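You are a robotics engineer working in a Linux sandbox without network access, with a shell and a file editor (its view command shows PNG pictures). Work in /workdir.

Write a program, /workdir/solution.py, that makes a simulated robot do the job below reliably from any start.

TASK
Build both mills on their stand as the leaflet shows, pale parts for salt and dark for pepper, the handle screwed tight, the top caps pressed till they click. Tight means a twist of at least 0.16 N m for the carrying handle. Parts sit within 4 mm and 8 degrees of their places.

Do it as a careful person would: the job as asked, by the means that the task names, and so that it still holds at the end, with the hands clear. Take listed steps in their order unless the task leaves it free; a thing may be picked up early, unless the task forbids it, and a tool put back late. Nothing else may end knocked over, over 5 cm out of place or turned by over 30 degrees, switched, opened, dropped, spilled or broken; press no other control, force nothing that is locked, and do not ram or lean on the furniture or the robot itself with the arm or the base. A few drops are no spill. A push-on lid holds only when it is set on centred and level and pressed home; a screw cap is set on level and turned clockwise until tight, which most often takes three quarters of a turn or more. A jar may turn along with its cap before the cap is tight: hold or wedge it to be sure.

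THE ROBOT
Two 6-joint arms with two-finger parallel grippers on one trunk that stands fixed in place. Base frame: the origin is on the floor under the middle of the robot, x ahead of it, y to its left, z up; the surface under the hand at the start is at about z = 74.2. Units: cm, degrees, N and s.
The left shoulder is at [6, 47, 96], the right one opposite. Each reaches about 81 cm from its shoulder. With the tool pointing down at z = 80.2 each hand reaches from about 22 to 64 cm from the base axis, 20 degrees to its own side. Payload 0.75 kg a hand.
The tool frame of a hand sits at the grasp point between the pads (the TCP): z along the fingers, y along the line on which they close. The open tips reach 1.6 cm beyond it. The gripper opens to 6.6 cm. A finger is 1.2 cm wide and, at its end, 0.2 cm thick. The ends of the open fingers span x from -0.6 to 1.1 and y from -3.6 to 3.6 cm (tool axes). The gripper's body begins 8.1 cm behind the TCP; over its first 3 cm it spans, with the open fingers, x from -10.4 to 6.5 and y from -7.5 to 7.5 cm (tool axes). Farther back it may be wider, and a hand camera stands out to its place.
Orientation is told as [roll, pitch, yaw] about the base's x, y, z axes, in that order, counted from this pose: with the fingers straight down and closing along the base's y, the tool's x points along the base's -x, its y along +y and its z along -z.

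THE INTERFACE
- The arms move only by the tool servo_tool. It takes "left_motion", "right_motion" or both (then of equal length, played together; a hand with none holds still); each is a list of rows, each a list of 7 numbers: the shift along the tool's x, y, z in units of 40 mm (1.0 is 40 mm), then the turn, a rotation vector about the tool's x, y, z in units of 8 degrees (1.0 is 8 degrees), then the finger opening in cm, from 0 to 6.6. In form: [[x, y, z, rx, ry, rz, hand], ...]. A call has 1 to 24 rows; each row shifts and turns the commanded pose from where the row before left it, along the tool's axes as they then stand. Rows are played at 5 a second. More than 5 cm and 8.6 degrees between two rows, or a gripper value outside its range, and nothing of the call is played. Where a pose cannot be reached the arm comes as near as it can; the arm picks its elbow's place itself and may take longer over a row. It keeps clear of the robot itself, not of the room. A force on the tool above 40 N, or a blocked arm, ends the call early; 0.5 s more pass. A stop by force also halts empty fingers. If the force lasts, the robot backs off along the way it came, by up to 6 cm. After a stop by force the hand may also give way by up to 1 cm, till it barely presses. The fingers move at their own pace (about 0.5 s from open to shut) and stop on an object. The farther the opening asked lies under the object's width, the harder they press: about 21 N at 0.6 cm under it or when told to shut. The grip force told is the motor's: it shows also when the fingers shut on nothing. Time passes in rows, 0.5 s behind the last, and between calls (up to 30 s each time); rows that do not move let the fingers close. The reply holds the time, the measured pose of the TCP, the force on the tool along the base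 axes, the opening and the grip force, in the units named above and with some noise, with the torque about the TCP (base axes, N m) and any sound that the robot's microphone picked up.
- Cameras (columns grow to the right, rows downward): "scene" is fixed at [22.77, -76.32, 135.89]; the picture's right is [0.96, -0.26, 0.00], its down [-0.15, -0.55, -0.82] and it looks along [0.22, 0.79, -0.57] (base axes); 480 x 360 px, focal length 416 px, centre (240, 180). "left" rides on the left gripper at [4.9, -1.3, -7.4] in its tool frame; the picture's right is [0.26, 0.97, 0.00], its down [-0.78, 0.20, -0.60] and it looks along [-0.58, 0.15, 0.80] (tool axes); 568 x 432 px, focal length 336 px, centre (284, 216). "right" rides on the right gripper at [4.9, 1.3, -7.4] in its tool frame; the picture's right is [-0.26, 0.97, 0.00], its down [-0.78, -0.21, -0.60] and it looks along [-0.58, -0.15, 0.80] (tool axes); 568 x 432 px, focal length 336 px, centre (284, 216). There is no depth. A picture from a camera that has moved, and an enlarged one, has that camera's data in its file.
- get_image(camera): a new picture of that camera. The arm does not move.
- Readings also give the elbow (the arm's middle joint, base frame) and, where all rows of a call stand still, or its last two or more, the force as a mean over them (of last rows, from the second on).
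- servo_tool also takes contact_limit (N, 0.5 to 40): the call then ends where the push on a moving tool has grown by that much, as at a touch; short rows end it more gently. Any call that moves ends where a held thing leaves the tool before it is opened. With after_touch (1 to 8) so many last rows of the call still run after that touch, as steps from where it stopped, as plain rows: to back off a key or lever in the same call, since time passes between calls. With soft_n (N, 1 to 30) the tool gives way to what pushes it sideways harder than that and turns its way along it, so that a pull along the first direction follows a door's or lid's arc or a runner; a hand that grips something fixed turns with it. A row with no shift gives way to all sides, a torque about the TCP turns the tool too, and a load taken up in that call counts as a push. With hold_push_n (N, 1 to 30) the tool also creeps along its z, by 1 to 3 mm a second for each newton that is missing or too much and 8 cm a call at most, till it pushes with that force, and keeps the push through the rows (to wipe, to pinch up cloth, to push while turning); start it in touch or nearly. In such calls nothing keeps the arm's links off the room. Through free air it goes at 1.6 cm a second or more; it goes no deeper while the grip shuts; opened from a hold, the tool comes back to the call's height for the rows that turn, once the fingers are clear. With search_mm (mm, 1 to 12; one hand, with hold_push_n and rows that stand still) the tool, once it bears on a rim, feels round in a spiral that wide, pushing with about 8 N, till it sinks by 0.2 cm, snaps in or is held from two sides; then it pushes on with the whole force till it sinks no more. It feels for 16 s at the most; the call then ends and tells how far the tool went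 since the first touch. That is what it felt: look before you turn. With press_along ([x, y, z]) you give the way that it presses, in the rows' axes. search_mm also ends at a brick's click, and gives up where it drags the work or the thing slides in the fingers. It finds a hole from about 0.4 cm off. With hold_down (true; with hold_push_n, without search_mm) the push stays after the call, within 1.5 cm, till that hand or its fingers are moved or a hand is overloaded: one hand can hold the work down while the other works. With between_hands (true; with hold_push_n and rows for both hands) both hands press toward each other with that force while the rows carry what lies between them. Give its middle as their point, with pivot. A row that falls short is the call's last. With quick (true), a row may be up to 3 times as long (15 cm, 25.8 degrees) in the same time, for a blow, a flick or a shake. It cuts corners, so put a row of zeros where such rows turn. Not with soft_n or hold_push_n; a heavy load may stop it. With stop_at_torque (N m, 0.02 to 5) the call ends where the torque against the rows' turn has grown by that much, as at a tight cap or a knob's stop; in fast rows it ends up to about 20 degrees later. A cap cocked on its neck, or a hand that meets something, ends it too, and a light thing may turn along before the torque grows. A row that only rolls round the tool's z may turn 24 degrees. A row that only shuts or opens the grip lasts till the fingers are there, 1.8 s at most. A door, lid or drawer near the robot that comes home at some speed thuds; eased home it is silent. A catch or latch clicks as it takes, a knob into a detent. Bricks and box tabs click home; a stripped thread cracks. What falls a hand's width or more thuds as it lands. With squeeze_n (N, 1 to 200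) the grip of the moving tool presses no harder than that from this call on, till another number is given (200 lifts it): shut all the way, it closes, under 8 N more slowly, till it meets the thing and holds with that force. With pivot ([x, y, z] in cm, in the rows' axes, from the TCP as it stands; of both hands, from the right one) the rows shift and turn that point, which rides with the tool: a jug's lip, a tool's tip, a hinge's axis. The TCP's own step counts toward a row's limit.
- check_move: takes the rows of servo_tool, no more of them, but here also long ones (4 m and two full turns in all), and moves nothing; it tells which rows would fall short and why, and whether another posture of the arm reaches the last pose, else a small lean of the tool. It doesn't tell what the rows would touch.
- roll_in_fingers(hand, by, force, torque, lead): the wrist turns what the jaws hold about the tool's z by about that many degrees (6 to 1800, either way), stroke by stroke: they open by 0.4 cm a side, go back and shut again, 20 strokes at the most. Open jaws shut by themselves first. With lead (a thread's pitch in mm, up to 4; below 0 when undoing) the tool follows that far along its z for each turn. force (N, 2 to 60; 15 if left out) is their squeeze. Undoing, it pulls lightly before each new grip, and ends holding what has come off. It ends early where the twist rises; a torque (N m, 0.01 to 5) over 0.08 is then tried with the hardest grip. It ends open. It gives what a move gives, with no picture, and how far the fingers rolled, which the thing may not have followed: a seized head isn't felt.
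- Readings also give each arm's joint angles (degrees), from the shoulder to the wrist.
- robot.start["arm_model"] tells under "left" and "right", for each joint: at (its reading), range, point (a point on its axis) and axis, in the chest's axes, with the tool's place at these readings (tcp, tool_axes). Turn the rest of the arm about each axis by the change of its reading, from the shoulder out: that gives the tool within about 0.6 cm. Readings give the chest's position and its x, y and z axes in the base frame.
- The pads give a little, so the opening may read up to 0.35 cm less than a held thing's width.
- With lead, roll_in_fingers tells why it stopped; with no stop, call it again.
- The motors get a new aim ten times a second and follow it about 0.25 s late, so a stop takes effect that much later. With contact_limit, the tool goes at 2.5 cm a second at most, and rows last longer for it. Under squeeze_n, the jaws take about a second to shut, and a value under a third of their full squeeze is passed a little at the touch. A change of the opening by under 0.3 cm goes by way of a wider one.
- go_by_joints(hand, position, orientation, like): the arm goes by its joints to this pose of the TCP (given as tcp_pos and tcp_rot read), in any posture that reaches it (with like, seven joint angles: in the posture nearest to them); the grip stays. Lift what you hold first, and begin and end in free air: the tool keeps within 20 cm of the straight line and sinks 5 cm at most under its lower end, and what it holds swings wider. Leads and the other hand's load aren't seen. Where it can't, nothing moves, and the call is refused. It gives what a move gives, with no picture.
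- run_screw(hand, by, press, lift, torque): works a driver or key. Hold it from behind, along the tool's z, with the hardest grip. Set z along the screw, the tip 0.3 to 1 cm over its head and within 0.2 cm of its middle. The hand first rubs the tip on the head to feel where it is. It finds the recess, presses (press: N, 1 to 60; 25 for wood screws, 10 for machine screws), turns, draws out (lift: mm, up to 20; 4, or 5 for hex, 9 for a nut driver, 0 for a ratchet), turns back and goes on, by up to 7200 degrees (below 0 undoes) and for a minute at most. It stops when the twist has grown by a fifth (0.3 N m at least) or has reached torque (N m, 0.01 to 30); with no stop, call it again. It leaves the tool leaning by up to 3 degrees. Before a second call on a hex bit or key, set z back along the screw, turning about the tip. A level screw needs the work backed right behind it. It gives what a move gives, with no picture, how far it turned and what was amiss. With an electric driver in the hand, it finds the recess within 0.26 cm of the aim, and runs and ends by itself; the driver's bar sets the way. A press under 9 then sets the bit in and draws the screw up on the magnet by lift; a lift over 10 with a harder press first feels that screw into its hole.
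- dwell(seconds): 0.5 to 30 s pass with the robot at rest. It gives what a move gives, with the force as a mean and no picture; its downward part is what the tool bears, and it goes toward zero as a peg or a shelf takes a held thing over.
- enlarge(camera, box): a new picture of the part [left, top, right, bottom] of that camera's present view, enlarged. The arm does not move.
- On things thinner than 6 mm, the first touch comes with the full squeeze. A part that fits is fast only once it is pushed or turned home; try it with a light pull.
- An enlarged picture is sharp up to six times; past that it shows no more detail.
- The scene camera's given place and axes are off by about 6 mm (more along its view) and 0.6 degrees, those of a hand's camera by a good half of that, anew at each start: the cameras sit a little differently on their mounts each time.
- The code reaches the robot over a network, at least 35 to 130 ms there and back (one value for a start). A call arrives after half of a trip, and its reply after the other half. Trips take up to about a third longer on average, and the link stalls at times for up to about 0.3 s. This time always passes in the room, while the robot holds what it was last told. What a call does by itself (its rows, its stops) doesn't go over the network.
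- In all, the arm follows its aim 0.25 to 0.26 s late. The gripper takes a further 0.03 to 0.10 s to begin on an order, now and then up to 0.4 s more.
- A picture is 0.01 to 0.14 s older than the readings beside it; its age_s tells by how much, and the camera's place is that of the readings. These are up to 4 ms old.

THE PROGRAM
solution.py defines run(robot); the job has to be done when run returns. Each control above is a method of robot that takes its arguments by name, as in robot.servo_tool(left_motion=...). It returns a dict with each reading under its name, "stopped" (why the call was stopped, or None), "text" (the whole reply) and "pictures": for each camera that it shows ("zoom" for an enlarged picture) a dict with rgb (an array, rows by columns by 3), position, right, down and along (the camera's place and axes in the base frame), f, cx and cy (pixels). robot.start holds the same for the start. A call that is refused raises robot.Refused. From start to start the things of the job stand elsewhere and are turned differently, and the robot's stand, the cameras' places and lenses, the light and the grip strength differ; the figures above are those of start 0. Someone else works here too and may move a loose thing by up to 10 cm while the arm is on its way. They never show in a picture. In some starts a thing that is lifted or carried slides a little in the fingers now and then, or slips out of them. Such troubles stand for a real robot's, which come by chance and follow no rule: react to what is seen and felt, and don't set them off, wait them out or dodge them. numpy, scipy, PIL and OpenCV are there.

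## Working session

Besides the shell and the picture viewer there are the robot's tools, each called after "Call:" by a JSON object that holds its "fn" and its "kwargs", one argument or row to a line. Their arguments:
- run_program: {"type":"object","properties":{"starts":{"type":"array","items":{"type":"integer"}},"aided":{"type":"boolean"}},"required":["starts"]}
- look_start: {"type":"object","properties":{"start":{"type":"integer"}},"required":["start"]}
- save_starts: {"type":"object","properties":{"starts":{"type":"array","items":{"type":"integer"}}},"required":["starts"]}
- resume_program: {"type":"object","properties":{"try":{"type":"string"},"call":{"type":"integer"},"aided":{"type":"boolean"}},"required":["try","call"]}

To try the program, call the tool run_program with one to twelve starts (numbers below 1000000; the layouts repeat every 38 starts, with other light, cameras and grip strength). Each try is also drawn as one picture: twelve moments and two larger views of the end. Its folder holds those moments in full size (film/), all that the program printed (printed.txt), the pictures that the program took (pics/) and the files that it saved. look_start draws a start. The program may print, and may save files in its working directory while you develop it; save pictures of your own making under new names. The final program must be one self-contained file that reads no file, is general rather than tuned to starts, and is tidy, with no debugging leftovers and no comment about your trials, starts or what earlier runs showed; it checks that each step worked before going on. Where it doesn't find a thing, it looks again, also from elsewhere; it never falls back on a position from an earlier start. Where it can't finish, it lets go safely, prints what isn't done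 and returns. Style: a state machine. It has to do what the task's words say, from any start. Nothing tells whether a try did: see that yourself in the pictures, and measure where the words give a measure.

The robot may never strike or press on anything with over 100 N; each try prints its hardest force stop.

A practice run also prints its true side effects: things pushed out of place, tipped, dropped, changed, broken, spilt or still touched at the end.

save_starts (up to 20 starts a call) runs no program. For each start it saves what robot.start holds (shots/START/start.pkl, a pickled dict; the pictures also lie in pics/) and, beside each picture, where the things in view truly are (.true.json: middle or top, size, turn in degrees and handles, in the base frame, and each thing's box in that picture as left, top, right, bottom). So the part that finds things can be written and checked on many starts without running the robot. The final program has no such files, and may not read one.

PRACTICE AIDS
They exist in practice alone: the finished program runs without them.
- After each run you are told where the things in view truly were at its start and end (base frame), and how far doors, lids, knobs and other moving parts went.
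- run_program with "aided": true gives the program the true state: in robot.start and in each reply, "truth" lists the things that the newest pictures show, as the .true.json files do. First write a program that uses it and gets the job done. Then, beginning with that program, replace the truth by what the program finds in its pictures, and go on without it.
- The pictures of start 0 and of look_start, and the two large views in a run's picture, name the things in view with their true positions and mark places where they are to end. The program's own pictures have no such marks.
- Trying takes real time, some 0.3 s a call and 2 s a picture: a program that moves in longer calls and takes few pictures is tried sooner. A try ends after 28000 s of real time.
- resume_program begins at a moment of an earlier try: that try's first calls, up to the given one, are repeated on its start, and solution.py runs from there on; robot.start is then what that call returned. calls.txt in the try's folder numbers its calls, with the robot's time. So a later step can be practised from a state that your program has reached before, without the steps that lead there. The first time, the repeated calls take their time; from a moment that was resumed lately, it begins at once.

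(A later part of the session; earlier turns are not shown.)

```bash
cd /workdir && cat src/c_vision.py src/g_find.py
```

```text
# --------------------------------------------------------------------------------------
# Fitting shapes and cameras to the edges in pictures
# --------------------------------------------------------------------------------------

class Frame:
    """A pose that is known relative to a parent frame."""

    def __init__(self, local=Pose(), parent=None):
        self.local, self.parent = local, parent

    @property
    def pose(self):
        return self.parent.pose @ self.local if self.parent else self.local

    def lineage(self):
        return [self] + (self.parent.lineage() if self.parent else [])

    def twists(self):
        """How each of the six numbers of `local` moves space: shift at the origin, and spin."""
        axes = (self.parent.pose.R if self.parent else np.eye(3)).T
        return np.block([[axes, 0 * axes], [np.cross(self.pose.p, axes), axes]]).T


class Thing(Frame):
    def __init__(self, kind, local, parent=None):
        super().__init__(local, parent)
        self.kind, self.shape, self.shade = kind, SHAPES[kind], 0.0

    @property
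    def middle(self):
        return self.pose.out(UP * self.shape.height / 2)

    @property
    def top(self):
        return self.pose.out(UP * self.shape.height)

    @property
    def tilt(self):
        return np.degrees(np.arccos(np.clip(self.pose.axis[2], -1, 1)))

    def distance(self, points):
        return self.shape.distance(self.pose.into(points))

    def spheres(self, pose=None):
        spheres = self.shape.spheres()
        return np.c_[(pose or self.pose).out(spheres[:, :3]), spheres[:, 3]]


class Picture:
    """An image and the frame of its camera; `blind` marks where the robot is in the way."""

    def __init__(self, data, camera, readings=None):
        self.readings = readings
        self.rgb, self.f = np.asarray(data["rgb"], np.uint8), float(data["f"])
        self.centre = np.array([data["cx"], data["cy"]]) - 0.5
        self.camera, self.pose = camera, camera.pose
        self.size = np.array(self.rgb.shape[1::-1])
        self.blind = np.zeros(self.rgb.shape[:2], np.uint8)
        self.tone = cv2.GaussianBlur(np.log(self.rgb.astype(np.float32) + 30), (0, 0), 0.8)
        self.ridges = {}

    def cover(self, corners, margin):
        """Mark the image of a convex body as blind."""
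        q = self.pose.into(corners + margin * np.sign(corners - corners.mean(0)))
        near, far = q[q[:, 2] <= 0.5], q[q[:, 2] > 0.5]
        if len(far):
            share = (far[:, None, 2:] - 0.5) / (far[:, None, 2:] - near[:, 2:])
            q = np.vstack([far, (far[:, None] + share * (near - far[:, None])).reshape(-1, 3)])
            uv = np.clip(self.centre + self.f * q[:, :2] / q[:, 2:], -30000, 30000)
            cv2.fillConvexPoly(self.blind, cv2.convexHull(np.round(uv).astype(np.int32)), 1)

    def project(self, points):
        q = self.pose.into(points)
        return self.centre + self.f * q[..., :2] / np.maximum(q[..., 2:], 0.1), q[..., 2]

    def ray(self, pixels):
        q = (np.asarray(pixels, float) - self.centre) / self.f
        return unit(np.concatenate([q, np.ones(q.shape[:-1] + (1,))], -1) @ self.pose.R.T)

    def shows(self, points, margin=3):
        uv, depth = self.project(points)
        inside = (depth > 1) & (uv > margin).all(-1) & (uv < self.size - 1 - margin).all(-1)
        ij = np.clip(np.round(uv), 0, self.size - 1).astype(int)
        return inside & (self.blind[ij[..., 1], ij[..., 0]] == 0)

    def sample(self, image, uv):
        uv = np.asarray(uv, np.float32)
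        return cv2.remap(image, uv[..., 0], uv[..., 1], cv2.INTER_LINEAR, borderMode=cv2.BORDER_REPLICATE)

    def ridge_maps(self, blur):
        """For eight directions, how much more edge (per cent) there is at each pixel than round about."""
        if blur not in self.ridges:
            gx, gy = (cv2.Sobel(self.tone, cv2.CV_32F, *order, scale=1 / 8) for order in ((1, 0), (0, 1)))
            xx, xy, yy = (gx * gx).mean(2), (gx * gy).mean(2), (gy * gy).mean(2)
            strength, angle = np.sqrt(xx + yy), 0.5 * np.arctan2(2 * xy, xx - yy)
            grid = np.dstack(np.meshgrid(np.arange(self.size[0]), np.arange(self.size[1])))
            across = np.dstack([np.cos(angle), np.sin(angle)])
            crest = np.maximum(self.sample(strength, grid + across), self.sample(strength, grid - across)) <= strength
            strength = crest * (self.blind == 0) * strength ** 2 / (strength ** 2 + EDGE ** 2)
            maps = []
            for k in range(8):
                lines = (strength * np.cos(angle - k * np.pi / 8) ** 16).astype(np.float32)
                near = np.minimum(cv2.GaussianBlur(lines, (0, 0), blur) * 2.5 * blur, 1)
                maps.append(near - cv2.blur(near, (int(6 * blur) * 2 + 1,) * 2))
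            self.ridges[blur] = np.round(100 * np.array(maps)).astype(np.int8)
        return self.ridges[blur]


EDGE = 0.016


class Outline:
    """The edges of one thing that a picture should show."""

    def __init__(self, picture, thing, others=(), spacing=5.0, whole=False):
        self.picture, self.thing = picture, thing
        eye, pose = picture.pose.p, thing.pose
        step = max(spacing * norm(thing.middle - eye) / picture.f, 0.06)
        local, tangents = thing.shape.edges(pose.into(eye), step)
        points = pose.out(local)
        seen = picture.shows(points) | whole
        for other in [thing] + [other for other in others if other is not thing]:
            if seen.any() and in_line(eye, thing, other):
                place = other.pose
                seen[seen] = ~other.shape.hides(place.into(points[seen]), place.into(eye))
        self.points, tangents = points[seen], unit(tangents[seen]) @ pose.R.T
        self.uv, self.depth = picture.project(self.points)
        self.slack = np.hypot(0.6, 0.015 * picture.f / self.depth)
        self.along = unit(picture.project(self.points + 0.01 * tangents)[0] - self.uv)
        self.across = self.along[:, ::-1] * [1, -1]

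    def __len__(self):
        return len(self.points)

    def peaks(self, reach):
        """Offsets (pixels) and weights of the picture's edges across each point."""
        t = np.arange(-reach - 2, reach + 3)
        line = self.uv[:, None] + t[None, :, None] * self.across[:, None]
        tone = sum(self.picture.sample(self.picture.tone, line + k * self.along[:, None]) for k in (-1.5, 0, 1.5)) / 3
        slope = np.sqrt(((tone[:, 2:] - tone[:, :-2]) ** 2).mean(2)) / 2
        left, mid, right = slope[:, :-2], slope[:, 1:-1], slope[:, 2:]
        weight = np.where((mid > left) & (mid >= right), mid ** 2 / (mid ** 2 + EDGE ** 2), 0)
        weight *= self.picture.sample(self.picture.blind, line[:, 2:-2]) == 0
        offset = t[2:-2] + np.clip(0.5 * (right - left) / np.maximum(2 * mid - left - right, 1e-9), -0.5, 0.5)
        return offset, weight * (0.5 + 0.5 * mid / (mid.max(1, keepdims=True) + 1e-9))

    def pull(self):
        """How far each point goes across its edge (pixels) per cm that it moves."""
        pose = self.picture.pose
        q = pose.into(self.points)
        slope = np.c_[self.across, -(self.across * q[:, :2]).sum(1) / q[:, 2]] * self.picture.f / q[:, 2:]
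        return slope @ pose.R.T

    def support(self):
        """The share of the points that lie on an edge of the picture."""
        if not len(self):
            return 0.0
        offset, weight = self.peaks(4)
        hits = (weight * np.exp(-0.5 * (offset / (1.6 * self.slack[:, None])) ** 2)).max(1)
        return float(hits.mean()) / self.thing.shape.clarity


def support(pictures, things, others=(), unseen=0.0):
    """The same share for several things and pictures; `unseen` if they show hardly anything of them."""
    outlines = [Outline(picture, thing, others) for picture in pictures for thing in things]
    weights = np.array([len(outline) / (len(outline) + 40) for outline in outlines])
    return float(weights @ [outline.support() for outline in outlines] / weights.sum()) if weights.sum() > 0.25 else unseen


def in_line(eye, thing, other):
    a, b = thing.middle - eye, other.middle - eye
    size_a, size_b = (np.hypot(t.shape.radius, t.shape.height / 2) for t in (thing, other))
    if norm(a) < size_a or norm(b) < size_b:
        return True
    return unit(a) @ unit(b) > np.cos(np.arcsin(size_a / norm(a)) + np.arcsin(size_b / norm(b)))


def direction_bins(across):
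    return np.round(np.arctan2(across[:, 1], across[:, 0]) * 8 / np.pi).astype(int) % 8


def shift_scores(picture, uv, across, reach, blur, weights=None):
    """The edge evidence for the points when all are shifted alike, by up to `reach` pixels."""
    maps = picture.ridge_maps(blur)
    weights = np.ones(len(uv)) if weights is None else weights
    scores = np.zeros((2 * reach + 1, 2 * reach + 1), np.float32)
    width, height = picture.size
    for (u, v), k, w in zip(np.round(uv).astype(int).tolist(), direction_bins(across), weights):
        u0, u1, v0, v1 = max(u - reach, 0), min(u + reach + 1, width), max(v - reach, 0), min(v + reach + 1, height)
        if u0 < u1 and v0 < v1:
            scores[v0 - v + reach:v1 - v + reach, u0 - u + reach:u1 - u + reach] += w * maps[k, v0:v1, u0:u1]
    return scores / max(100 * weights.sum(), 1e-9)


def deviations(xy, z, tilt, yaw):
    """A covariance from standard deviations in cm and degrees."""
    return np.diag(np.r_[xy, xy, z, np.radians([tilt, tilt, yaw])] ** 2)


class Belief:
    """One Gaussian over all uncertain frames: joint offsets, cameras and things."""

    def __init__(self):
        self.span, self.P = {}, np.zeros((0, 0))

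    def loosen(self, frame, covariance, keep=1.0):
        """Add doubt about a frame; with keep=0, forget what was known of it."""
        if frame not in self.span:
            self.span[frame] = slice(len(self.P), len(self.P) + 6)
            self.P = np.pad(self.P, (0, 6))
        span = self.span[frame]
        self.P[span] *= keep
        self.P[:, span] *= keep
        self.P[span, span] += covariance

    def forget(self, frame):
        gone = self.span.pop(frame)
        self.P = np.delete(np.delete(self.P, gone, 0), gone, 1)
        self.span = {other: slice(6 * k, 6 * k + 6) for k, other in enumerate(self.span)}

    def saved(self):
        return {frame: frame.local for frame in self.span}, self.P.copy()

    def restore(self, saved):
        for frame, local in saved[0].items():
            frame.local = local
        self.P[:len(saved[1]), :len(saved[1])] = saved[1]

    def links(self, frame, other):
        """The state's columns that move `frame` relative to `other`, and their twists."""
        mine, theirs = frame.lineage(), other.lineage() if other else []
        chain = [(f, 1) for f in mine if f not in theirs] + [(f, -1) for f in theirs if f not in mine]
        chain = [(f, sign) for f, sign in chain if f in self.span]
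        columns = np.array([i for f, _ in chain for i in range(self.span[f].start, self.span[f].stop)], int)
        return columns, np.hstack([np.zeros((6, 0))] + [sign * f.twists() for f, sign in chain])

    def spread(self, frame, other, point):
        """The covariance of a point of `frame`, as seen from `other`."""
        columns, twists = self.links(frame, other)
        moves = twists[:3] + np.cross(twists[3:].T, point).T
        return moves @ self.P[np.ix_(columns, columns)] @ moves.T

    def blur(self, outline, frame, other):
        """By how many pixels an outline may be off through the doubt between two frames."""
        spread = self.spread(frame, other, outline.points.mean(0))
        axes = outline.picture.pose.R[:, :2]
        return np.sqrt(np.linalg.eigvalsh(axes.T @ spread @ axes)[-1] + 1e-9) * outline.picture.f / outline.depth.mean()

    def fit(self, pictures, things, others=()):
        """Update the belief so that the things' outlines lie on the pictures' edges."""
        start, gone = self.saved()[0], np.zeros(len(self.P))
        for stage in (self.seek_together, self.seek_singly, 3.0, 1.7, 1.0):
            views = []
            for picture in pictures:
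                picture.pose = picture.camera.pose
                outlines = (Outline(picture, thing, list(things) + list(others)) for thing in things)
                views.append([outline for outline in outlines if len(outline) > 5])
            outlines = sum(views, [])
            if not outlines:
                return
            if callable(stage):
                shifts = [shift for view in views if view for shift in stage(view)]
                if not any(shift.any() for shift in shifts):
                    continue
                edges, widths = [(shift[:, None], np.ones((len(shift), 1))) for shift in shifts], [100.0]
            else:
                edges = [o.peaks(int(min(3 * stage * o.slack.max() + 2, 60))) for o in outlines]
                widths = stage * np.geomspace(1.2, 0.7, 5)
            gone, normal = self.solve(outlines, edges, widths, gone)
            for frame, span in self.span.items():
                frame.local = start[frame].moved(gone[span])
        self.P -= self.P @ np.linalg.solve(np.eye(len(gone)) + normal @ self.P, normal @ self.P)
        self.P = (self.P + self.P.T) / 2
        for picture in pictures:
            picture.pose = picture.camera.pose

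    def solve(self, outlines, edges, widths, gone):
        """The most likely state, each outline point being drawn softly to the edges near it."""
        rows = []
        for outline in outlines:
            columns, twists = self.links(outline.thing, outline.picture.camera)
            pull = outline.pull()
            rows.append((columns, np.c_[pull, np.cross(outline.points, pull)] @ twists))
        total = gone
        for width in widths:
            normal, right = np.zeros_like(self.P), np.zeros(len(gone))
            for outline, (offset, weight), (columns, jacobian) in zip(outlines, edges, rows):
                miss = offset - (jacobian @ (total - gone)[columns])[:, None]
                near = weight * np.exp(-0.5 * (miss / (width * 1.5 * outline.slack[:, None])) ** 2)
                found = near.sum(1)
                aim = (near * offset).sum(1) / (found + 1e-12) + jacobian @ gone[columns]
                w = found / (found + 0.25) / (outline.slack ** 2 * np.clip(width, 1, 3) * (1 + len(found) / 25))
                normal[np.ix_(columns, columns)] += jacobian.T @ (jacobian * w[:, None])
                right[columns] += jacobian.T @ (w * aim)
            total = self.P @ np.linalg.solve(np.eye(len(gone)) + normal @ self.P, right)
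        return total, normal

    def seek_together(self, outlines):
        """Offsets across the outlines from shifting and rolling those of the standing things alike."""
        picture = outlines[0].picture
        loose = [o for o in outlines if o.thing.parent not in picture.camera.lineage()] or outlines
        blur = np.median([self.blur(o, o.thing, picture.camera) for o in loose])
        if blur < 2.5:
            return [np.zeros(len(o)) for o in outlines]
        uv, across = np.vstack([o.uv for o in loose]), np.vstack([o.across for o in loose])
        weights = np.concatenate([np.full(len(o), (len(o) + 25) ** -0.5) for o in loose])
        middle, every = uv.mean(0), len(uv) // 500 + 1
        step = 2.5 / norm(uv - middle, axis=1).mean()
        count = int(min(1.5 * blur / picture.f, 0.12) / step)
        tries = []
        for roll in np.arange(-count, count + 1) * step:
            spin = turn(UP * roll)[:2, :2]
            rolled = middle + (uv - middle) @ spin
            tries.append((*best_shift(picture, rolled[::every], across[::every], blur, weights[::every]), spin))
        _, shift, spin = max(tries, key=lambda t: t[0])
        return [((middle + (o.uv - middle) @ spin + shift - o.uv) * o.across).sum(1) * (o in loose) for o in outlines]

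    def seek_singly(self, outlines):
        """Offsets across the outlines from shifting each doubtful thing by itself."""
        offsets = []
        for o in outlines:
            blur = min(self.blur(o, o.thing, other) for other in (o.thing.parent, o.picture.camera))
            offsets.append(o.across @ (best_shift(o.picture, o.uv, o.across, blur)[1] if blur > 2.5 else np.zeros(2)))
        return offsets


def best_shift(picture, uv, across, blur, weights=None):
    """The score and the size of the shift that puts points on edges, if `blur` pixels are to be expected."""
    reach = int(min(3 * blur + 2, 110))
    steps = np.arange(-reach, reach + 1)
    scores = shift_scores(picture, uv, across, reach, 2.0, weights) - 0.008 * (steps[:, None] ** 2 + steps ** 2) / blur ** 2
    v, u = np.unravel_index(scores.argmax(), scores.shape)
    return scores[v, u], steps[[u, v]].astype(float)


# --------------------------------------------------------------------------------------
# Finding things on the table
# --------------------------------------------------------------------------------------

Find = namedtuple("Find", "score thing")
WORK_AREA = np.array([[20.0, -44.0], [74.0, 44.0]])
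STAND_AREA = np.array([[36.0, -18.0], [60.0, 18.0]])
RACKED = ("spindle", "handle")


def evidence(pictures, thing, shifts, blur, others=(), spacing=7.0):
    """For each level shift of a thing: the edge evidence along its outlines, and how many views show it."""
    total, views = np.zeros(len(shifts)), np.zeros(len(shifts))
    for picture in pictures:
        if not picture.shows(thing.middle + shifts[::7]).any():
            continue
        outline = Outline(picture, thing, others, spacing, whole=True)
        if len(outline) < 4:
            continue
        every = len(outline) // 90 + 1
        q = picture.pose.into(outline.points[::every]).astype(np.float32)[:, None] + (shifts @ picture.pose.R).astype(np.float32)
        u, v = (np.round(q[..., k] / np.maximum(q[..., 2], 1) * picture.f + picture.centre[k]).astype(np.int32) for k in (0, 1))
        seen = (u >= 0) & (u < picture.size[0]) & (v >= 0) & (v < picture.size[1])
        u, v = u * seen, v * seen
        seen &= picture.blind[v, u] == 0
        weight = len(outline) / (len(outline) + 12)
        total += weight * (picture.ridge_maps(blur)[direction_bins(outline.across[::every])[:, None], v, u] * seen).mean(0, np.float32)
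        views += weight * seen.mean(0)
    return total / 100 / (views + 1)


def lattice(reach, pitch):
    steps = np.arange(-reach + pitch / 2, reach, pitch)
    return np.array([(x, y, 0) for x in steps for y in steps])


def pinpoint(pictures, kind, pose, others):
    """The best place for a thing close to a given pose."""
    shifts = lattice(0.35, 0.07)
    scores = evidence(pictures, Thing(kind, pose), shifts, 1.0, others, 4.0)
    return Find(scores.max(), Thing(kind, pose.moved(shifts[scores.argmax()])))


def search(pictures, kind, resting, area, others=(), count=6):
    """The likeliest places in an area for a thing that rests in one of the given ways, best first."""
    tiles = np.ceil((area[1] - area[0]) / 12).astype(int)
    centres = [np.r_[area.mean(0) + 12 * (np.array(ij) - (tiles - 1) / 2), 0] for ij in np.ndindex(*tiles)]
    coarse, peaks = lattice(6, 0.3), []
    for pose, centre in product(resting, centres):
        scores = evidence(pictures, Thing(kind, pose.moved(centre)), coarse, 2.0)
        for _ in range(3):
            best = scores.argmax()
            peaks.append((scores[best], pose.moved(centre + coarse[best])))
            scores[norm(coarse - coarse[best], axis=1) < 1.5] = -1
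    finds = []
    for _, pose in sorted(peaks, key=lambda peak: -peak[0]):
        if len(finds) < count and all(norm(pose.minus(find.thing.pose) * [1, 1, 1, 8, 8, 8]) > 1.0 for find in finds):
            finds.append(pinpoint(pictures, kind, pose, others))
    return sorted(finds, key=lambda find: -find.score)


def around(point, reach):
    return point[:2] + np.array([[-reach], [reach]])


def standing(heights=(0.0,), headings=(0,)):
    return [Pose(UP * (TABLE + height), turn_z(heading)) for height in heights for heading in headings]


def lying(kind):
    """The ways in which a part may lie on its side."""
    shape = SHAPES[kind]
    near, far = shape.width_at(0) / 2, shape.width_at(shape.height) / 2
    droop = np.arctan2(near - far, shape.height)
    return [Pose(UP * (TABLE + near), turn_z(heading) @ turn_y(np.pi / 2 + droop))
            for heading in np.arange(0, 360, np.clip(60 / shape.height, 4, 15))]


def has_room(thing, things):
    """Whether a thing could be there without running into the others."""
    spheres = thing.spheres()
    solid = [other for other in things if not (other.kind == "rack" and thing.kind in RACKED)]
    return all((other.distance(spheres[:, :3]) > spheres[:, 3] - 0.7).all() for other in solid)


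def shade(pictures, thing):
    """How pale a thing's near side looks."""
    radius, bottom, top = thing.shape.bulk[-1, :3]
    axis = thing.pose.out(np.linspace(bottom, top, 9)[3:-1, None] * UP)
    samples = []
    for picture in pictures:
        points = axis + 0.9 * radius * unit((picture.pose.p - axis) * [1, 1, 0])
        points = points[picture.shows(points)]
        if len(points):
            samples += list(picture.sample(picture.tone, picture.project(points)[0][None])[0].mean(1))
    return np.median(samples) if samples else 0.0
```

```bash
cd /workdir && cat src/h_kit.py src/i_survey.py
```

```text
# --------------------------------------------------------------------------------------
# The kit: what goes where, and how it is best taken there
# --------------------------------------------------------------------------------------

Handling = namedtuple("Handling", "seat contact heights depth gates")
Gate = namedtuple("Gate", "kind height play")
Step = namedtuple("Step", "kind mill")
Goal = namedtuple("Goal", "point rise near step")
Plan = namedtuple("Plan", "cost part goal arm grip facing")

# seat: the part's base above the stand's underside; contact, heights, depth: where the fingers take it;
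# gates: the narrow places that its base passes on the way down.
ROD_TIP = SHAPES["spindle"].height
HANDLING = {
    "handle": Handling(STAND_TOP, PAD, (15.0,), 0.0, [Gate("stand", 4.0, 0.1)]),
    "foot": Handling(SEAT_FLOOR, FINGERTIP, (0.75,), 0.1, [Gate("stand", STAND_TOP, 0.1)]),
    "spindle": Handling(2.05, FINGERTIP, (10.0, 7.0), 0.4, [Gate("foot", 1.3, 0.1)]),
    "spring": Handling(4.4, FINGERTIP, (0.4, 0.8), 0.1, [Gate("spindle", ROD_TIP, 0.1)]),
    "ring": Handling(2.05, FINGERTIP, (1.5,), 0.1, [Gate("spindle", ROD_TIP, 0.5), Gate("foot", 1.8, 0.1)]),
    "barrel": Handling(3.45, FINGERTIP, (4.2,), 0.3, [Gate("spindle", ROD_TIP, 0.5), Gate("ring", 2.8, 0.1)]),
    "collar": Handling(9.85, FINGERTIP, (0.65,), 0.1, [Gate("spindle", ROD_TIP, 0.1), Gate("barrel", 7.0, 0.1)]),
    "head": Handling(11.45, FINGERTIP, (0.6,), 0.2, [Gate("spindle", ROD_TIP, 0.1)]),
    "cap": Handling(14.65, FINGERTIP, (0.4,), 0.1, [Gate("spindle", ROD_TIP, 0.1)]),
}
MILLS = {"salt": -SEAT_X, "pepper": SEAT_X, None: 0.0}
STEPS = [Step("handle", None)] + [Step(kind, mill) for kind in list(HANDLING)[1:] for mill in ("salt", "pepper")]
PALE_OR_DARK = ("spindle", "ring", "head")
EASY = 5.0


def grip_width(kind):
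    return SHAPES[kind].width_at(HANDLING[kind].heights[0] + 0.3)


def opening_for(kind):
    return min(grip_width(kind) + 2.2, OPEN)


def lift_for(part):
    return 3.2 + 1.5 * (part.pose.p[2] > TABLE + 0.3)


class Kit:
    """Where the stand, the rack and the parts are, and which steps are left."""

    def __init__(self):
        self.stand, self.racks, self.loose, self.built = Thing("stand", Pose()), [], [], {}
        self.todo, self.surroundings = list(STEPS), Surroundings()

    @property
    def things(self):
        return [self.stand, *self.racks, *self.built.values(), *self.loose]

    def mill(self, step):
        return [self.stand] + [thing for done, thing in self.built.items() if done.mill == step.mill]

    def seat(self, step):
        return self.stand.pose.out([MILLS[step.mill], SEAT_Y, HANDLING[step.kind].seat])

    def guide(self, step, gate):
        return self.stand if gate.kind == "stand" else self.built[Step(gate.kind, step.mill)]

    def gate_point(self, step, gate):
        axis = [MILLS[step.mill], SEAT_Y] if gate.kind == "stand" else [0, 0]
        return self.guide(step, gate).pose.out([*axis, gate.height])

    def seat_goal(self, step):
        first = self.gate_point(step, HANDLING[step.kind].gates[0])
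        return Goal(self.seat(step), first[2] + 1.5 - self.seat(step)[2], self.mill(step), step)

    def is_seated(self, part, step):
        off = part.pose.p - self.seat(step)
        return norm(off[:2]) < 0.6 and -0.45 < off[2] < 0.3 and part.tilt < 6

    def is_threaded(self, part, step):
        """Whether a part is past the first narrow place on the way to its seat."""
        off = part.pose.p - self.gate_point(step, HANDLING[step.kind].gates[0])
        return part.kind == step.kind and norm(off[:2]) < 2.0 and off[2] < -0.28 and part.tilt < 35

    def part_for(self, step):
        parts = [thing for thing in self.loose if thing.kind == step.kind]
        needed = sum(other.kind == step.kind for other in self.todo) if step.kind in PALE_OR_DARK else 1
        threaded = [part for part in parts if self.is_threaded(part, step)]
        if threaded or len(parts) < needed:
            return threaded[0] if threaded else None
        if step.kind in PALE_OR_DARK:
            return (max if step.mill == "salt" else min)(parts, key=lambda part: part.shade)
        mirror = self.stand.pose.out([-MILLS[step.mill], SEAT_Y, 0])
        return min(parts, key=lambda part: norm((part.pose.p - self.seat(step))[:2]) - norm((part.pose.p - mirror)[:2]))

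    def mount(self, part):
        self.loose.remove(part)
        self.built[self.todo.pop(0)] = part

    def without(self, part):
        kit = copy(self)
        kit.loose = [thing for thing in self.loose if thing is not part]
        return kit

    def after_step(self):
        """The kit as it will be after the next step."""
        step = self.todo[0]
        later = self.without(self.part_for(step))
        later.built, later.todo = {**self.built, step: Thing(step.kind, Pose(self.seat(step)))}, self.todo[1:]
        return later

    def obstacles(self, *ignored):
        return [thing for thing in self.things if thing not in ignored] + [self.surroundings]

    def taking(self, arm, part, grip):
        """The cost of picking a part up with a grip, and its frame turned to suit the arm."""
        def poses(frame):
            return [frame @ grip, backed(frame @ grip, 3), backed(frame @ grip, 6.5), lifted(frame @ grip, lift_for(part) + 0.5)]
        base = Pose(part.pose.p, turn(swing(UP, part.pose.axis) * (part.tilt > 4)))
        near = [part] + (self.mill(self.todo[0]) if self.is_threaded(part, self.todo[0]) else [])
        return best_turn(arm, base, poses, self.obstacles(), near, opening_for(part.kind))

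    def placing(self, arm, part, grip, goal):
        """The cost of setting it down at a goal, and its frame there."""
        def poses(frame):
            return [frame @ grip, lifted(frame @ grip, goal.rise / 2), lifted(frame @ grip, goal.rise + 0.5), backed(frame @ grip, 4)]
        if goal.step == STEPS[0]:
            low, high = sweep(arm, goal.point, grip, self.obstacles(part), opening_for(part.kind))
            return (110 - (high - low)) / 15 if high - low > 35 else np.inf, Pose(goal.point, turn_z((low + high) / 2))
        return best_turn(arm, Pose(goal.point), poses, self.obstacles(part), goal.near, opening_for(part.kind))

    def plan(self, arms, part, goals, enough=0.0):
        """The cheapest way to take a part to one of the goals, or the first that costs less than `enough`."""
        handling, best = HANDLING[part.kind], Plan(np.inf, part, None, None, None, None)
        for lean, height, arm in product(sorted(range(10, 86, 5), key=lambda a: abs(a - 35)), handling.heights, arms):
            grip = hold(lean, handling.contact, height, handling.depth)
            taking, frame = self.taking(arm, part, grip)
            for goal in goals:
                across = arm.sign * (goal.point[1] - self.stand.pose.p[1]) < -3
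                cost = taking + abs(lean - 35) / 100 + 1.5 * across + 0.3 * (height != handling.heights[0])
                cost += self.placing(arm, part, grip, goal)[0] if cost < best.cost else 0
                if cost < best.cost:
                    best = Plan(cost, part, goal, arm, grip, frame.R)
            if best.cost < enough:
                break
        return best

    def plan_step(self, arms, enough=0.0):
        return self.plan(arms, self.part_for(self.todo[0]), [self.seat_goal(self.todo[0])], enough)

    def free_spots(self, part, count=4):
        """Goals on bare table between the robot and the stand, the roomiest first."""
        middle = self.stand.pose.p
        near = self.surroundings.places[:, 0].min() + 1
        spots = np.array([(x, middle[1] + y, TABLE) for x in np.arange(near, middle[0] - 6) for y in np.arange(-18, 19)])
        room = np.min([thing.distance(spots + UP) for thing in self.obstacles(part)[:-1]], axis=0) - part.shape.radius
        worth, goals = np.minimum(room, 5) + np.minimum(middle[0] - spots[:, 0], 14) / 5, []
        while len(goals) < count and (worth * (room > 1.2)).max() > 0:
            spot = spots[(worth * (room > 1.2)).argmax()]
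            goals.append(Goal(spot, 3.0, [], None))
            worth[norm(spots - spot, axis=1) < 6] = 0
        return goals

    def in_the_way(self, arms, part, limit):
        """The parts round a part without which it could be mounted at a cost under the limit."""
        near = [other for other in self.loose if other is not part and norm(other.pose.p - part.pose.p) < 18]
        return [other for other in near if self.without(other).plan(arms, part, [self.seat_goal(self.todo[0])], limit).cost < limit]

    def errands(self, arms):
        """Parts that are best set aside to ease a hard step, each with the step before which to do so."""
        errands, kits = {}, [self]
        while kits[-1].todo:
            kit = kits[-1]
            part = kit.part_for(kit.todo[0])
            direct = kit.plan_step(arms, EASY).cost if part and not kit.is_threaded(part, kit.todo[0]) else 0
            if direct > EASY:
                limit = min(direct - 2, 3 * EASY)
                options = [(earlier.plan(arms, thing, earlier.free_spots(thing, 2), 1.0).cost - 0.05 * k + (thing is not part),
                            thing, earlier.todo[0])
                           for thing in [part] + kit.in_the_way(arms, part, EASY) for k, earlier in enumerate(kits)]
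                cost, thing, step = min(options, key=lambda option: option[0])
                if cost < limit:
                    errands.setdefault(thing, step)
            kits.append(kit.after_step())
        return errands


# --------------------------------------------------------------------------------------
# Looking over the whole table
# --------------------------------------------------------------------------------------

PRESENT, CLEAR = 0.42, 0.52
TILES = [(x, y) for x in (36, 58) for y in (-20, 18)]
# Where a hand looks, from which way and how steeply: x, y, heading, slope (mirrored for the right hand).
VIEWS = ((40, 8, -45, 50), (35, 24, -75, 60), (50, 24, -90, 60), (45, 8, -90, 60), (33, 10, -15, 80),
         (40, 16, 30, 60), (50, 24, 60, 60), (58, 10, -25, 45))


def doubt(thing):
    """How far a thing may have strayed unnoticed from where it is believed to be."""
    if thing.kind not in HANDLING:
        return deviations(0.05, 0.01, 0.05, 0.2)
    if isinstance(thing.parent, Thing):
        return deviations(0.05, 0.03, 0.3, 0.01)
    if thing.parent:
        lever = np.eye(6)
        lever[:3, 3:] = np.cross(np.eye(3), thing.local.p - HANDLING[thing.kind].contact).T
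        return lever @ np.diag(np.r_[0.12, 0.05, 0.12, np.radians([0.6, 1.5, 0.6])] ** 2) @ lever.T
    if thing.tilt > 45:
        return deviations(0.15, 0.05, 1.0, 3.0)
    return deviations(0.15, 0.03, 2.0 if thing.kind == "head" else 0.2, 0.01)


class Survey:
    """Pictures from all round, in which the kit is found anew."""

    def __init__(self, rig, kit, pictures):
        self.rig, self.belief, self.kit, self.pictures = rig, rig.belief, kit, pictures

    def taken_by(self, camera):
        return [picture for picture in self.pictures if picture.camera is camera]

    def recall(self):
        """Fit each picture with the arms as they then stood; then aim each again with all that was learnt."""
        now = self.rig.reply
        for learning, picture in product((True, False), self.pictures):
            self.rig.note(picture.readings)
            saved = self.belief.saved()
            self.belief.fit([picture], self.kit.things)
            if not learning:
                self.belief.restore(saved)
        self.rig.note(now)

    def find_fingers(self):
        """Fit each hand's camera to its own dark fingers, the one thing that all its pictures share."""
        for arm in self.rig.arms:
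            palest = np.max([picture.rgb for picture in self.taken_by(arm.camera)], axis=0)
            self.belief.fit([Picture(dict(self.rig.lenses[arm.side], rgb=palest), arm.camera)],
                            [Thing("open fingers", Pose(), arm.tool)])

    def find_stand(self):
        stand, overhead = self.kit.stand, self.taken_by(self.rig.scene)
        saved, fixed = self.belief.saved(), [stand, *self.kit.built.values()]
        for pictures in (None, overhead, self.pictures):
            if pictures:
                stand.local = search(pictures, "stand", standing(headings=range(-120, -59, 3)), STAND_AREA)[0].thing.pose
                self.belief.loosen(stand, deviations(1.5, 0.03, 0.1, 2.0), keep=0)
            else:
                self.belief.loosen(stand, 25 * doubt(stand))
            self.belief.fit(overhead, fixed)
            if support(overhead, [stand], fixed) > PRESENT:
                return
            self.belief.restore(saved)
        raise Trouble("the stand is not to be seen")

    def find_rack(self):
        spindles = [thing.pose.p for thing in self.kit.loose if thing.kind == "spindle"]
        if spindles and not self.kit.racks:
            rack = search(self.pictures, "rack", standing(headings=range(0, 180, 4)), around(spindles[0], 11), self.kit.things)[0].thing
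            self.belief.loosen(rack, 25 * doubt(rack))
            self.kit.racks.append(rack)
        for thing in self.kit.loose:
            if thing.kind in RACKED and thing.tilt < 4 and thing.pose.p[2] < TABLE + 1:
                base = np.r_[thing.pose.p[:2], TABLE + RACK_FLOOR]
                thing.local = Pose(base - UP * RACK_FLOOR * all(rack.distance(base[None]) > 0 for rack in self.kit.racks))

    def strays(self, lost, reach):
        """Where a part that was lost may have got to: on its side, on the stand, or part way to its seat."""
        step, things, area = self.kit.todo[0], self.kit.things, around(lost.middle, reach)
        finds = search(self.pictures, lost.kind, lying(lost.kind) + standing([STAND_TOP]), area, things)
        finds = [find for find in finds if find.thing.tilt > 45 or self.kit.stand.distance(find.thing.pose.p[None] - UP) < 0]
        goal = self.kit.seat_goal(step)
        if lost.kind == step.kind and norm((lost.pose.p - goal.point)[:2]) < 4:
            finds += [pinpoint(self.pictures, lost.kind, Pose(goal.point + UP * z), things) for z in np.arange(0, goal.rise, 0.15)]
        return finds

    def find_parts(self, lost, reach, refuted):
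        """Replace the loose parts by the best finds that have room beside each other."""
        kit, earlier = self.kit, self.kit.loose
        kit.loose, wanted = [], Counter(step.kind for step in kit.todo)
        for thing in earlier:
            self.belief.forget(thing)
        self.recall()
        finds = self.strays(lost, reach) if lost and lost.kind in wanted else []
        finds += [pinpoint(self.pictures, thing.kind, thing.pose, kit.things) for thing in earlier]
        for kind in wanted:
            finds += search(self.pictures, kind, standing((0.0, RACK_FLOOR) if kind in RACKED else (0.0,)), WORK_AREA, kit.things)

        def trust(find):
            return find.score / 2 ** sum(thing.kind == find.thing.kind and norm(thing.middle - find.thing.middle) < 1.5 for thing in refuted)

        for _, thing in sorted(finds, key=trust, reverse=True):
            if wanted[thing.kind] and has_room(thing, kit.loose if kit.is_threaded(thing, kit.todo[0]) else kit.things):
                wanted[thing.kind] -= 1
                kit.loose.append(thing)
        self.find_rack()
        for thing in kit.loose:
            self.belief.loosen(thing, 2 * doubt(thing) + deviations(0, 0.2, 5.0, 0) * kit.is_threaded(thing, kit.todo[0]))
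        self.recall()
        for thing in kit.loose:
            thing.shade = shade(self.pictures, thing)
```

```bash
cd /workdir && cat src/j_job.py
```

```text
# --------------------------------------------------------------------------------------
# The job: a state machine in which each state returns the next one
# --------------------------------------------------------------------------------------

PATIENCE = 7
FASTENED = ("handle", "cap")
STATIONS, TIGHT, MOST_TURNING = 9, 0.17, 3000


class Job:
    def __init__(self, robot):
        self.rig, self.kit = Rig(robot), Kit()
        self.belief, self.arms = self.rig.belief, self.rig.arms
        self.arm, self.part, self.goal, self.grip, self.facing = self.arms[0], None, None, None, None
        self.gates, self.misses, self.watched_from = [], 0, []
        self.headings, self.twists, self.turned = [], [], 0.0
        self.errands, self.fast, self.refuted = None, set(), []
        self.troubles, self.surveyed = 0, False
        self.belief.loosen(self.kit.stand, doubt(self.kit.stand))

    def run(self):
        state = self.survey
        while state:
            state = self.advance(state)

    def advance(self, state):
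        try:
            return state()
        except Trouble as trouble:
            print(f"Trouble in '{state.__name__}': {trouble}")
            self.troubles, self.surveyed = self.troubles + 1, False
            if state in (self.approach, self.grasp):
                self.refuted.append(copy(self.part))
            return self.recover if self.troubles < PATIENCE + 4 else self.report

    # ---- Moving ----

    @property
    def obstacles(self):
        return self.kit.obstacles(self.arm.held)

    def go(self, arm, pose):
        goal = arm.posture_for(pose, 5.0)
        way = goal is not None and route(arm, goal, self.obstacles, self.rig.other(arm).spheres())
        if not way:
            raise Trouble(f"the {arm.side} arm has no free way")
        self.rig.play(arm, way)

    def park(self, arm):
        home = Pose([24, 33 * arm.sign, TABLE + 30], leaning(-38 * arm.sign, 15))
        if norm(arm.tool.pose.p - home.p) > 3:
            arm.opening = OPEN
            self.go(arm, home)

    def park_both(self):
        for arm in (self.rig.other(self.arm), self.arm)[::(-1) ** self.troubles]:
            self.park(arm)

    def upright(self, base):
        """The tool's pose that holds the part upright with its base at a point."""
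        return Pose(base, self.facing) @ self.part.local.inv()

    def bring_to(self, base, touching=False):
        """Take the held part straight to a point, in stages that each start from where it really got."""
        start = self.part.pose.p
        count = int(norm(base - start) / 3.0) + 1
        for k in range(count):
            self.rig.play(self.arm, line(self.arm, self.upright(start + (base - start) * (k + 1) / count), 0.4), touching)

    def swing_to(self, heading, height, touching=False):
        """Take the tool round the handle's axis."""
        arm = self.arm
        grip = arm.held.local.inv() if arm.held else self.grip
        now = bearing(arm.tool.pose.R @ grip.R[0])
        poses = [Pose(self.goal.point + UP * height, turn_z(h)) @ grip
                 for h in np.linspace(now, heading, int(abs(heading - now) / (4 if touching else 7)) + 2)[1:]]
        self.rig.play(arm, postures_for(arm, poses), touching)
        return poses[-1]

    def attach(self, thing, parent, covariance):
        thing.local, thing.parent = parent.pose.inv() @ thing.pose if parent else thing.pose, parent
        self.belief.loosen(thing, covariance, keep=0)

    def let_go(self, opening):
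        arm, held = self.arm, self.arm.held
        arm.held = None
        if held:
            self.attach(held, self.kit.stand if self.goal.step else None, deviations(0.1, 0.15, 1.0, 0.01))
        self.rig.grip(arm, opening)

    # ---- Seeing ----

    def views(self, focus, size):
        """Pictures from the working hand, and enlarged ones from each other camera that can see a point."""
        others = [self.rig.other(self.arm).camera, self.rig.scene]
        return [self.rig.look(self.arm.camera)] + [self.rig.look(camera, focus, size) for camera in others if self.rig.sees(camera, focus)]

    def observe(self, pictures, subjects):
        """Fit the belief to pictures, with ever more doubt till they bear the subjects out; how well they do."""
        things, saved, best = self.kit.things, self.belief.saved(), (-np.inf,)
        for scale in (1, 3, 8):
            self.belief.restore(saved)
            for thing in subjects:
                self.belief.loosen(thing, scale ** 2 * doubt(thing))
            for arm in self.arms:
                self.belief.loosen(arm.tool, (scale - 1) ** 2 * DRIFT_DOUBT)
            self.belief.fit(pictures, things)
            of_things = [support(pictures, [thing], things) for thing in subjects]
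            shares = of_things + [support([picture], subjects, things, CLEAR) for picture in pictures]
            worth = np.mean(shares) + min(shares) - 0.1 * np.log(scale)
            if worth > best[0]:
                best = (worth, min(of_things), self.belief.saved())
            if min(shares) >= CLEAR:
                break
        self.belief.restore(best[2])
        for picture in pictures:
            picture.pose = picture.camera.pose
        return best[1]

    def confirm(self, pictures, *others):
        """Make sure that the part, and the others, are where they are believed to be."""
        if self.observe(pictures, [self.part, *others]) < PRESENT - 0.02 * self.troubles:
            raise Trouble(f"the {self.part.kind} is not seen where it should be")

    def watch(self, focus):
        """Bring the idle hand's camera to where it sees a point across the other view of it."""
        worker, arm = self.arm, self.rig.other(self.arm)
        busy = np.vstack([worker.spheres(), worker.spheres()[:-LINKS] - np.r_[UP * (self.part.pose.p - self.goal.point), 0]])
        overhead = self.part.kind == "handle"
        other_eye = (self.rig.scene if overhead else worker.camera).pose.p
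        screens = self.kit.obstacles(self.part, *self.goal.near)
        choices = []
        for change, slope, distance in product(range(-60, 61, 15), (15, 28, 42), (22, 29)):
            heading = bearing(focus - arm.kinematics.shoulder) + change
            pose = viewing(arm, focus, heading, slope, distance)
            q = arm.posture_for(pose)
            if q is None:
                continue
            spheres, sight = arm.spheres(q), sight_line(focus, pose.out(arm.camera.local.p))
            if gaps(spheres, self.obstacles).min() < 2 or arm_gap(spheres, busy) < 4:
                continue
            free = min(gaps(sight, screens).min(), arm_gap(sight[1:], worker.spheres()) + 1)
            across = abs(np.sin(np.radians(abs(heading - bearing(focus - other_eye)) - 10)))
            hiding = overhead and arm_gap(sight_line(focus, other_eye), spheres) < 1.5
            tried = any(abs(heading - earlier) < 25 for earlier in self.watched_from)
            choices.append((3 * across + 0.6 * min(free, 2.5) - 0.03 * distance - abs(slope - 25) / 40 - abs(change) / 120
                            - 2 * hiding - 3 * tried, heading, pose))
        for _, heading, pose in sorted(choices, key=lambda choice: -choice[0])[:6]:
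            way = route(arm, arm.posture_for(pose), self.obstacles, np.vstack([worker.spheres(), worker.load(worker.posture)]))
            if way:
                self.watched_from.append(heading)
                return self.rig.play(arm, way)

    # ---- States ----

    def survey(self):
        """Look over the table from many places, from other ones after trouble, and find the kit."""
        rig, kit = self.rig, self.kit
        self.park_both()
        if self.troubles >= PATIENCE:
            return self.report
        aside = min(self.troubles, 1) * turn_z(140 * self.troubles)[0]
        pictures = [rig.look(rig.scene, [x, y, TABLE + 3] + aside, 14) for x, y in TILES]
        known, kit.surroundings = kit.surroundings.places, Surroundings()
        try:
            for arm in self.arms:
                for x, y, heading, slope in VIEWS:
                    pose = viewing(arm, [x, y * arm.sign, TABLE] + 3 * aside, (heading + 12 * aside[0]) * arm.sign, slope, 38)
                    if arm.posture_for(pose, 5.0) is not None:
                        self.go(arm, pose)
                        pictures.append(rig.look(arm.camera))
                self.park(arm)
            survey = Survey(rig, kit, pictures)
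            survey.find_fingers()
            survey.find_stand()
            survey.find_parts(self.part, 12 * (1 + self.troubles // 3), self.refuted)
            known = np.vstack([known, [thing.pose.p[:2] for thing in kit.things]])
        finally:
            kit.surroundings = Surroundings(known)
        self.errands, self.surveyed = None, True
        return self.choose

    def choose(self):
        """Settle which part is taken next, by which hand and how."""
        kit = self.kit
        if not kit.todo:
            return self.finish
        if not self.surveyed or self.troubles >= PATIENCE:
            return self.survey
        step, part = kit.todo[0], kit.part_for(kit.todo[0])
        if part is None:
            raise Trouble(f"no {step.kind} is found")
        if self.errands is None:
            self.errands = kit.errands(self.arms)
        for kit.surroundings.rim in Surroundings.RIMS:
            plans = [kit.plan(self.arms, thing, kit.free_spots(thing)) for thing, due in self.errands.items() if due == step]
            plans = [plan for plan in plans + [kit.plan_step(self.arms)] if plan.cost < np.inf]
            if plans:
                _, self.part, self.goal, self.arm, self.grip, self.facing = plans[0]
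                return self.approach
        self.part = part
        raise Trouble(f"no hand can take the {step.kind}")

    def grasp_pose(self):
        return Pose(self.part.pose.p, self.facing) @ self.grip

    def approach(self):
        """Come up to the part, and see at two distances that it is still there."""
        arm, part, planned = self.arm, self.part, self.part.pose.p
        self.park(self.rig.other(arm))
        arm.opening = opening_for(part.kind)
        self.go(arm, backed(self.grasp_pose(), 6.5))
        for distance in (2.5, None):
            pictures = [self.rig.look(arm.camera)]
            self.confirm(pictures)
            if norm(part.pose.p - planned) > 0.6:
                return self.withdraw
            if distance:
                self.rig.play(arm, line(arm, backed(self.grasp_pose(), distance)))
        return self.inspect if self.is_done() else self.grasp

    def withdraw(self):
        """Draw back from a part that is not where the grip was planned."""
        self.troubles, self.errands = self.troubles + 1, None
        self.rig.play(self.arm, line(self.arm, backed(self.arm.tool.pose, 3)))
        return self.choose

    def grasp(self):
        arm, part, pose = self.arm, self.part, self.grasp_pose()
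        self.rig.rest()
        self.rig.play(arm, line(arm, pose))
        self.rig.settle(arm, pose, HANDLING[part.kind].contact, across=0.15, height=0.12)
        self.rig.grip(arm, 0)
        width = grip_width(part.kind)
        if abs(arm.width + 0.15 - width) > min(0.6, width / 2):
            raise Trouble(f"the fingers shut to {arm.width:.1f} cm on the {part.kind}")
        threaded, lift = self.goal.step and self.kit.is_threaded(part, self.goal.step), lift_for(part)
        part.local, part.parent = Pose(part.pose.p, self.facing), None
        self.attach(part, arm.tool, np.diag(np.r_[0.15, 0.06, 0.15, np.radians([1.0, 2.0, 1.0])] ** 2))
        part.local.p[1] = 0
        arm.held, arm.held_width, self.rig.heard = part, arm.width, ""
        self.gates, self.misses = HANDLING[part.kind].gates[bool(threaded):] if self.goal.step else [], 0
        if threaded:
            self.facing = turn_z(bearing(self.facing[:, 0]))
            return self.align if self.gates else self.lower
        self.rig.play(arm, line(arm, lifted(arm.tool.pose, lift)))
        return self.carry

    def carry(self):
        part, goal = self.part, self.goal
        cost, frame = self.kit.placing(self.arm, part, part.local.inv(), goal)
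        if cost == np.inf:
            cost, frame = self.kit.placing(self.arm, part, self.grip, goal)
        self.facing = frame.R
        self.go(self.arm, self.upright(goal.point + UP * (goal.rise + 0.8)))
        if self.gates:
            return self.align
        self.confirm(self.views(part.middle, 8))
        return self.lower

    def gate(self):
        """The thing that forms the next narrow place, and the middle of that place."""
        return self.kit.guide(self.goal.step, self.gates[0]), self.kit.gate_point(self.goal.step, self.gates[0])

    def align(self):
        """Hold the part just above the next narrow place, and centre it by sight."""
        arm, part, play = self.arm, self.part, self.gates[0].play
        guide, point = self.gate()
        self.bring_to(point + UP * 1.6)
        if not self.misses:
            self.watched_from = []
        if self.misses != 1:
            self.watch(point + UP)
        for thing in self.goal.near:
            self.belief.loosen(thing, doubt(thing))
        for _ in range(4):
            before = self.gate()[1] - part.pose.p
            if self.observe(self.views(self.gate()[1] + UP, 4.5), [part, guide]) < PRESENT - 0.03 * (self.misses + self.troubles):
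                return self.missed("is not seen clearly")
            change = norm(self.gate()[1] - part.pose.p - before)
            self.rig.rest()
            self.rig.settle(arm, self.upright(self.gate()[1] + UP * 0.5), part.local.p, across=play)
            if change < 0.15 + play:
                break
        return self.thread

    def missed(self, how):
        self.misses += 1
        if self.misses > 4:
            self.bring_to(self.gate()[1] + UP * 2)
            raise Trouble(f"the {self.part.kind} {how}")
        return self.align

    def thread(self):
        """Lower the part through the narrow place, and check that it has passed."""
        part, (guide, point) = self.part, self.gate()
        self.bring_to(point - UP * min(1.1, point[2] - self.goal.point[2] + 0.4), touching=True)
        if self.goal.point[2] + 1.5 < part.pose.p[2] < point[2] - 0.28:
            self.observe(self.views(point, 4.5), [part])
        off = part.pose.p - self.gate()[1]
        if off[2] > -0.28 or norm(off[:2]) > self.gates[0].play + 0.6:
            return self.missed("does not go on")
        self.gates, self.misses = self.gates[1:], 0
        return self.align if self.gates else self.lower

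    def lower(self):
        part, seat = self.part, self.goal.point
        guide = self.goal.step and self.kit.guide(self.goal.step, HANDLING[part.kind].gates[-1])
        if guide:
            seat = self.kit.seat(self.goal.step) if guide is self.kit.stand else guide.pose.out(UP * (seat[2] - guide.pose.p[2]))
            self.goal = self.goal._replace(point=seat)
        if part.pose.p[2] > seat[2] + 1.5:
            self.bring_to(seat + UP)
        if guide and part.kind in FASTENED:
            return self.engage if part.kind == "handle" else self.press
        if part.pose.p[2] > seat[2] + 0.15:
            self.bring_to(seat - UP * 0.3, touching=True)
        return self.release

    def engage(self):
        """Give the handle its first part turn on the stud."""
        low, high = sweep(self.arm, self.goal.point, self.grip, self.obstacles, opening_for("handle"))
        if high - low < 25:
            raise Trouble("there is no room to turn the handle")
        self.headings, self.twists = np.linspace(high, low, STATIONS + 1), []
        self.swing_to(low, 0.1, touching=True)
        self.park(self.rig.other(self.arm))
        return self.regrip

    def regrip(self):
        """Swing back for the next stroke. The first runs with open fingers, to learn the joints' own friction."""
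        self.let_go(opening_for("handle"))
        self.confirm([self.rig.look(self.arm.camera)], self.kit.stand)
        self.goal = self.kit.seat_goal(self.goal.step)
        self.rig.rest()
        self.rig.settle(self.arm, self.swing_to(self.headings[0], 0.25), PAD, across=0.15, height=0.3)
        if self.twists:
            self.rig.grip(self.arm, 0)
            if self.arm.width < grip_width("handle") - 0.8:
                raise Trouble("the fingers missed the handle")
        return self.screw

    def screw(self):
        """One clockwise stroke; at each station the twist is compared with what it was there in the earlier strokes."""
        twists, extra = [], []
        for k, heading in enumerate(self.headings[1:]):
            self.swing_to(heading, -0.05, touching=True)
            twists.append(self.rig.reply[self.arm.side + "_ft_torque"][2])
            if self.twists:
                self.turned += self.headings[k] - heading
                extra.append(twists[k] - np.median([stroke[k] for stroke in self.twists]))
            if self.turned > 400 and sum(extra[-3:]) > 3 * TIGHT and sum(twist > TIGHT for twist in extra[-3:]) > 1:
                self.fast.add(self.goal.step)
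                self.belief.loosen(self.part, deviations(0, 0.3, 0, 0))
                return self.release
        if self.turned > MOST_TURNING:
            self.turned = 0.0
            raise Trouble("the handle turns without getting tight")
        self.twists.append(twists)
        return self.regrip

    def press(self):
        """Push the cap down, harder each time, till it clicks."""
        for depth in (0.4, 0.8, 1.2, 1.6):
            if "snap" not in self.rig.heard:
                self.bring_to(self.goal.point - UP * depth, touching=True)
        self.rig.rest()
        if "snap" in self.rig.heard:
            self.fast.add(self.goal.step)
        return self.release

    def release(self):
        arm, pose = self.arm, self.arm.tool.pose
        self.let_go(opening_for(self.part.kind))
        self.rig.play(arm, line(arm, backed(pose, 4)))
        return self.inspect

    def is_done(self):
        step = self.goal.step
        return step and self.kit.is_seated(self.part, step) and (step.kind not in FASTENED or step in self.fast)

    def inspect(self):
        """See that the part is where it belongs before it counts as done."""
        part, step = self.part, self.goal.step
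        self.confirm(self.views(part.middle, 8))
        if not step:
            self.errands = {thing: due for thing, due in (self.errands or {}).items() if thing is not part}
        elif self.is_done():
            if not part.parent:
                self.attach(part, self.kit.stand, doubt(part))
            self.kit.mount(part)
            self.troubles, self.part = 0, None
        else:
            raise Trouble(f"the {part.kind} is not home")
        return self.choose

    def recover(self):
        """Set down or let go whatever is held, and draw back."""
        arm, part = self.arm, self.part
        self.rig.rest()
        on_its_way = arm.held and not (self.goal.step and self.kit.is_threaded(part, self.goal.step))
        if on_its_way and arm.holds() and self.troubles < PATIENCE + 2:
            goals = self.kit.free_spots(part)
            costs = [self.kit.placing(arm, part, part.local.inv(), goal)[0] + k for k, goal in enumerate(goals)]
            if min(costs, default=np.inf) < np.inf:
                self.goal, self.gates = goals[int(np.argmin(costs))], []
                return self.carry
        if arm.held or arm.opening == 0:
            self.let_go(opening_for(part.kind))
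        if part and part.distance(arm.tool.pose.p[None]) < 3:
            self.rig.play(arm, line(arm, backed(arm.tool.pose, 4)))
        return self.survey if self.kit.todo else self.finish

    def finish(self):
        self.park_both()
        return self.report

    def report(self):
        left = [f"{step.mill} {step.kind}" if step.mill else step.kind for step in self.kit.todo]
        print("Not done: " + ", ".join(left) if left else "Both mills are built, the handle is tight and the caps have clicked.")


def run(robot):
    Job(robot).run()
```

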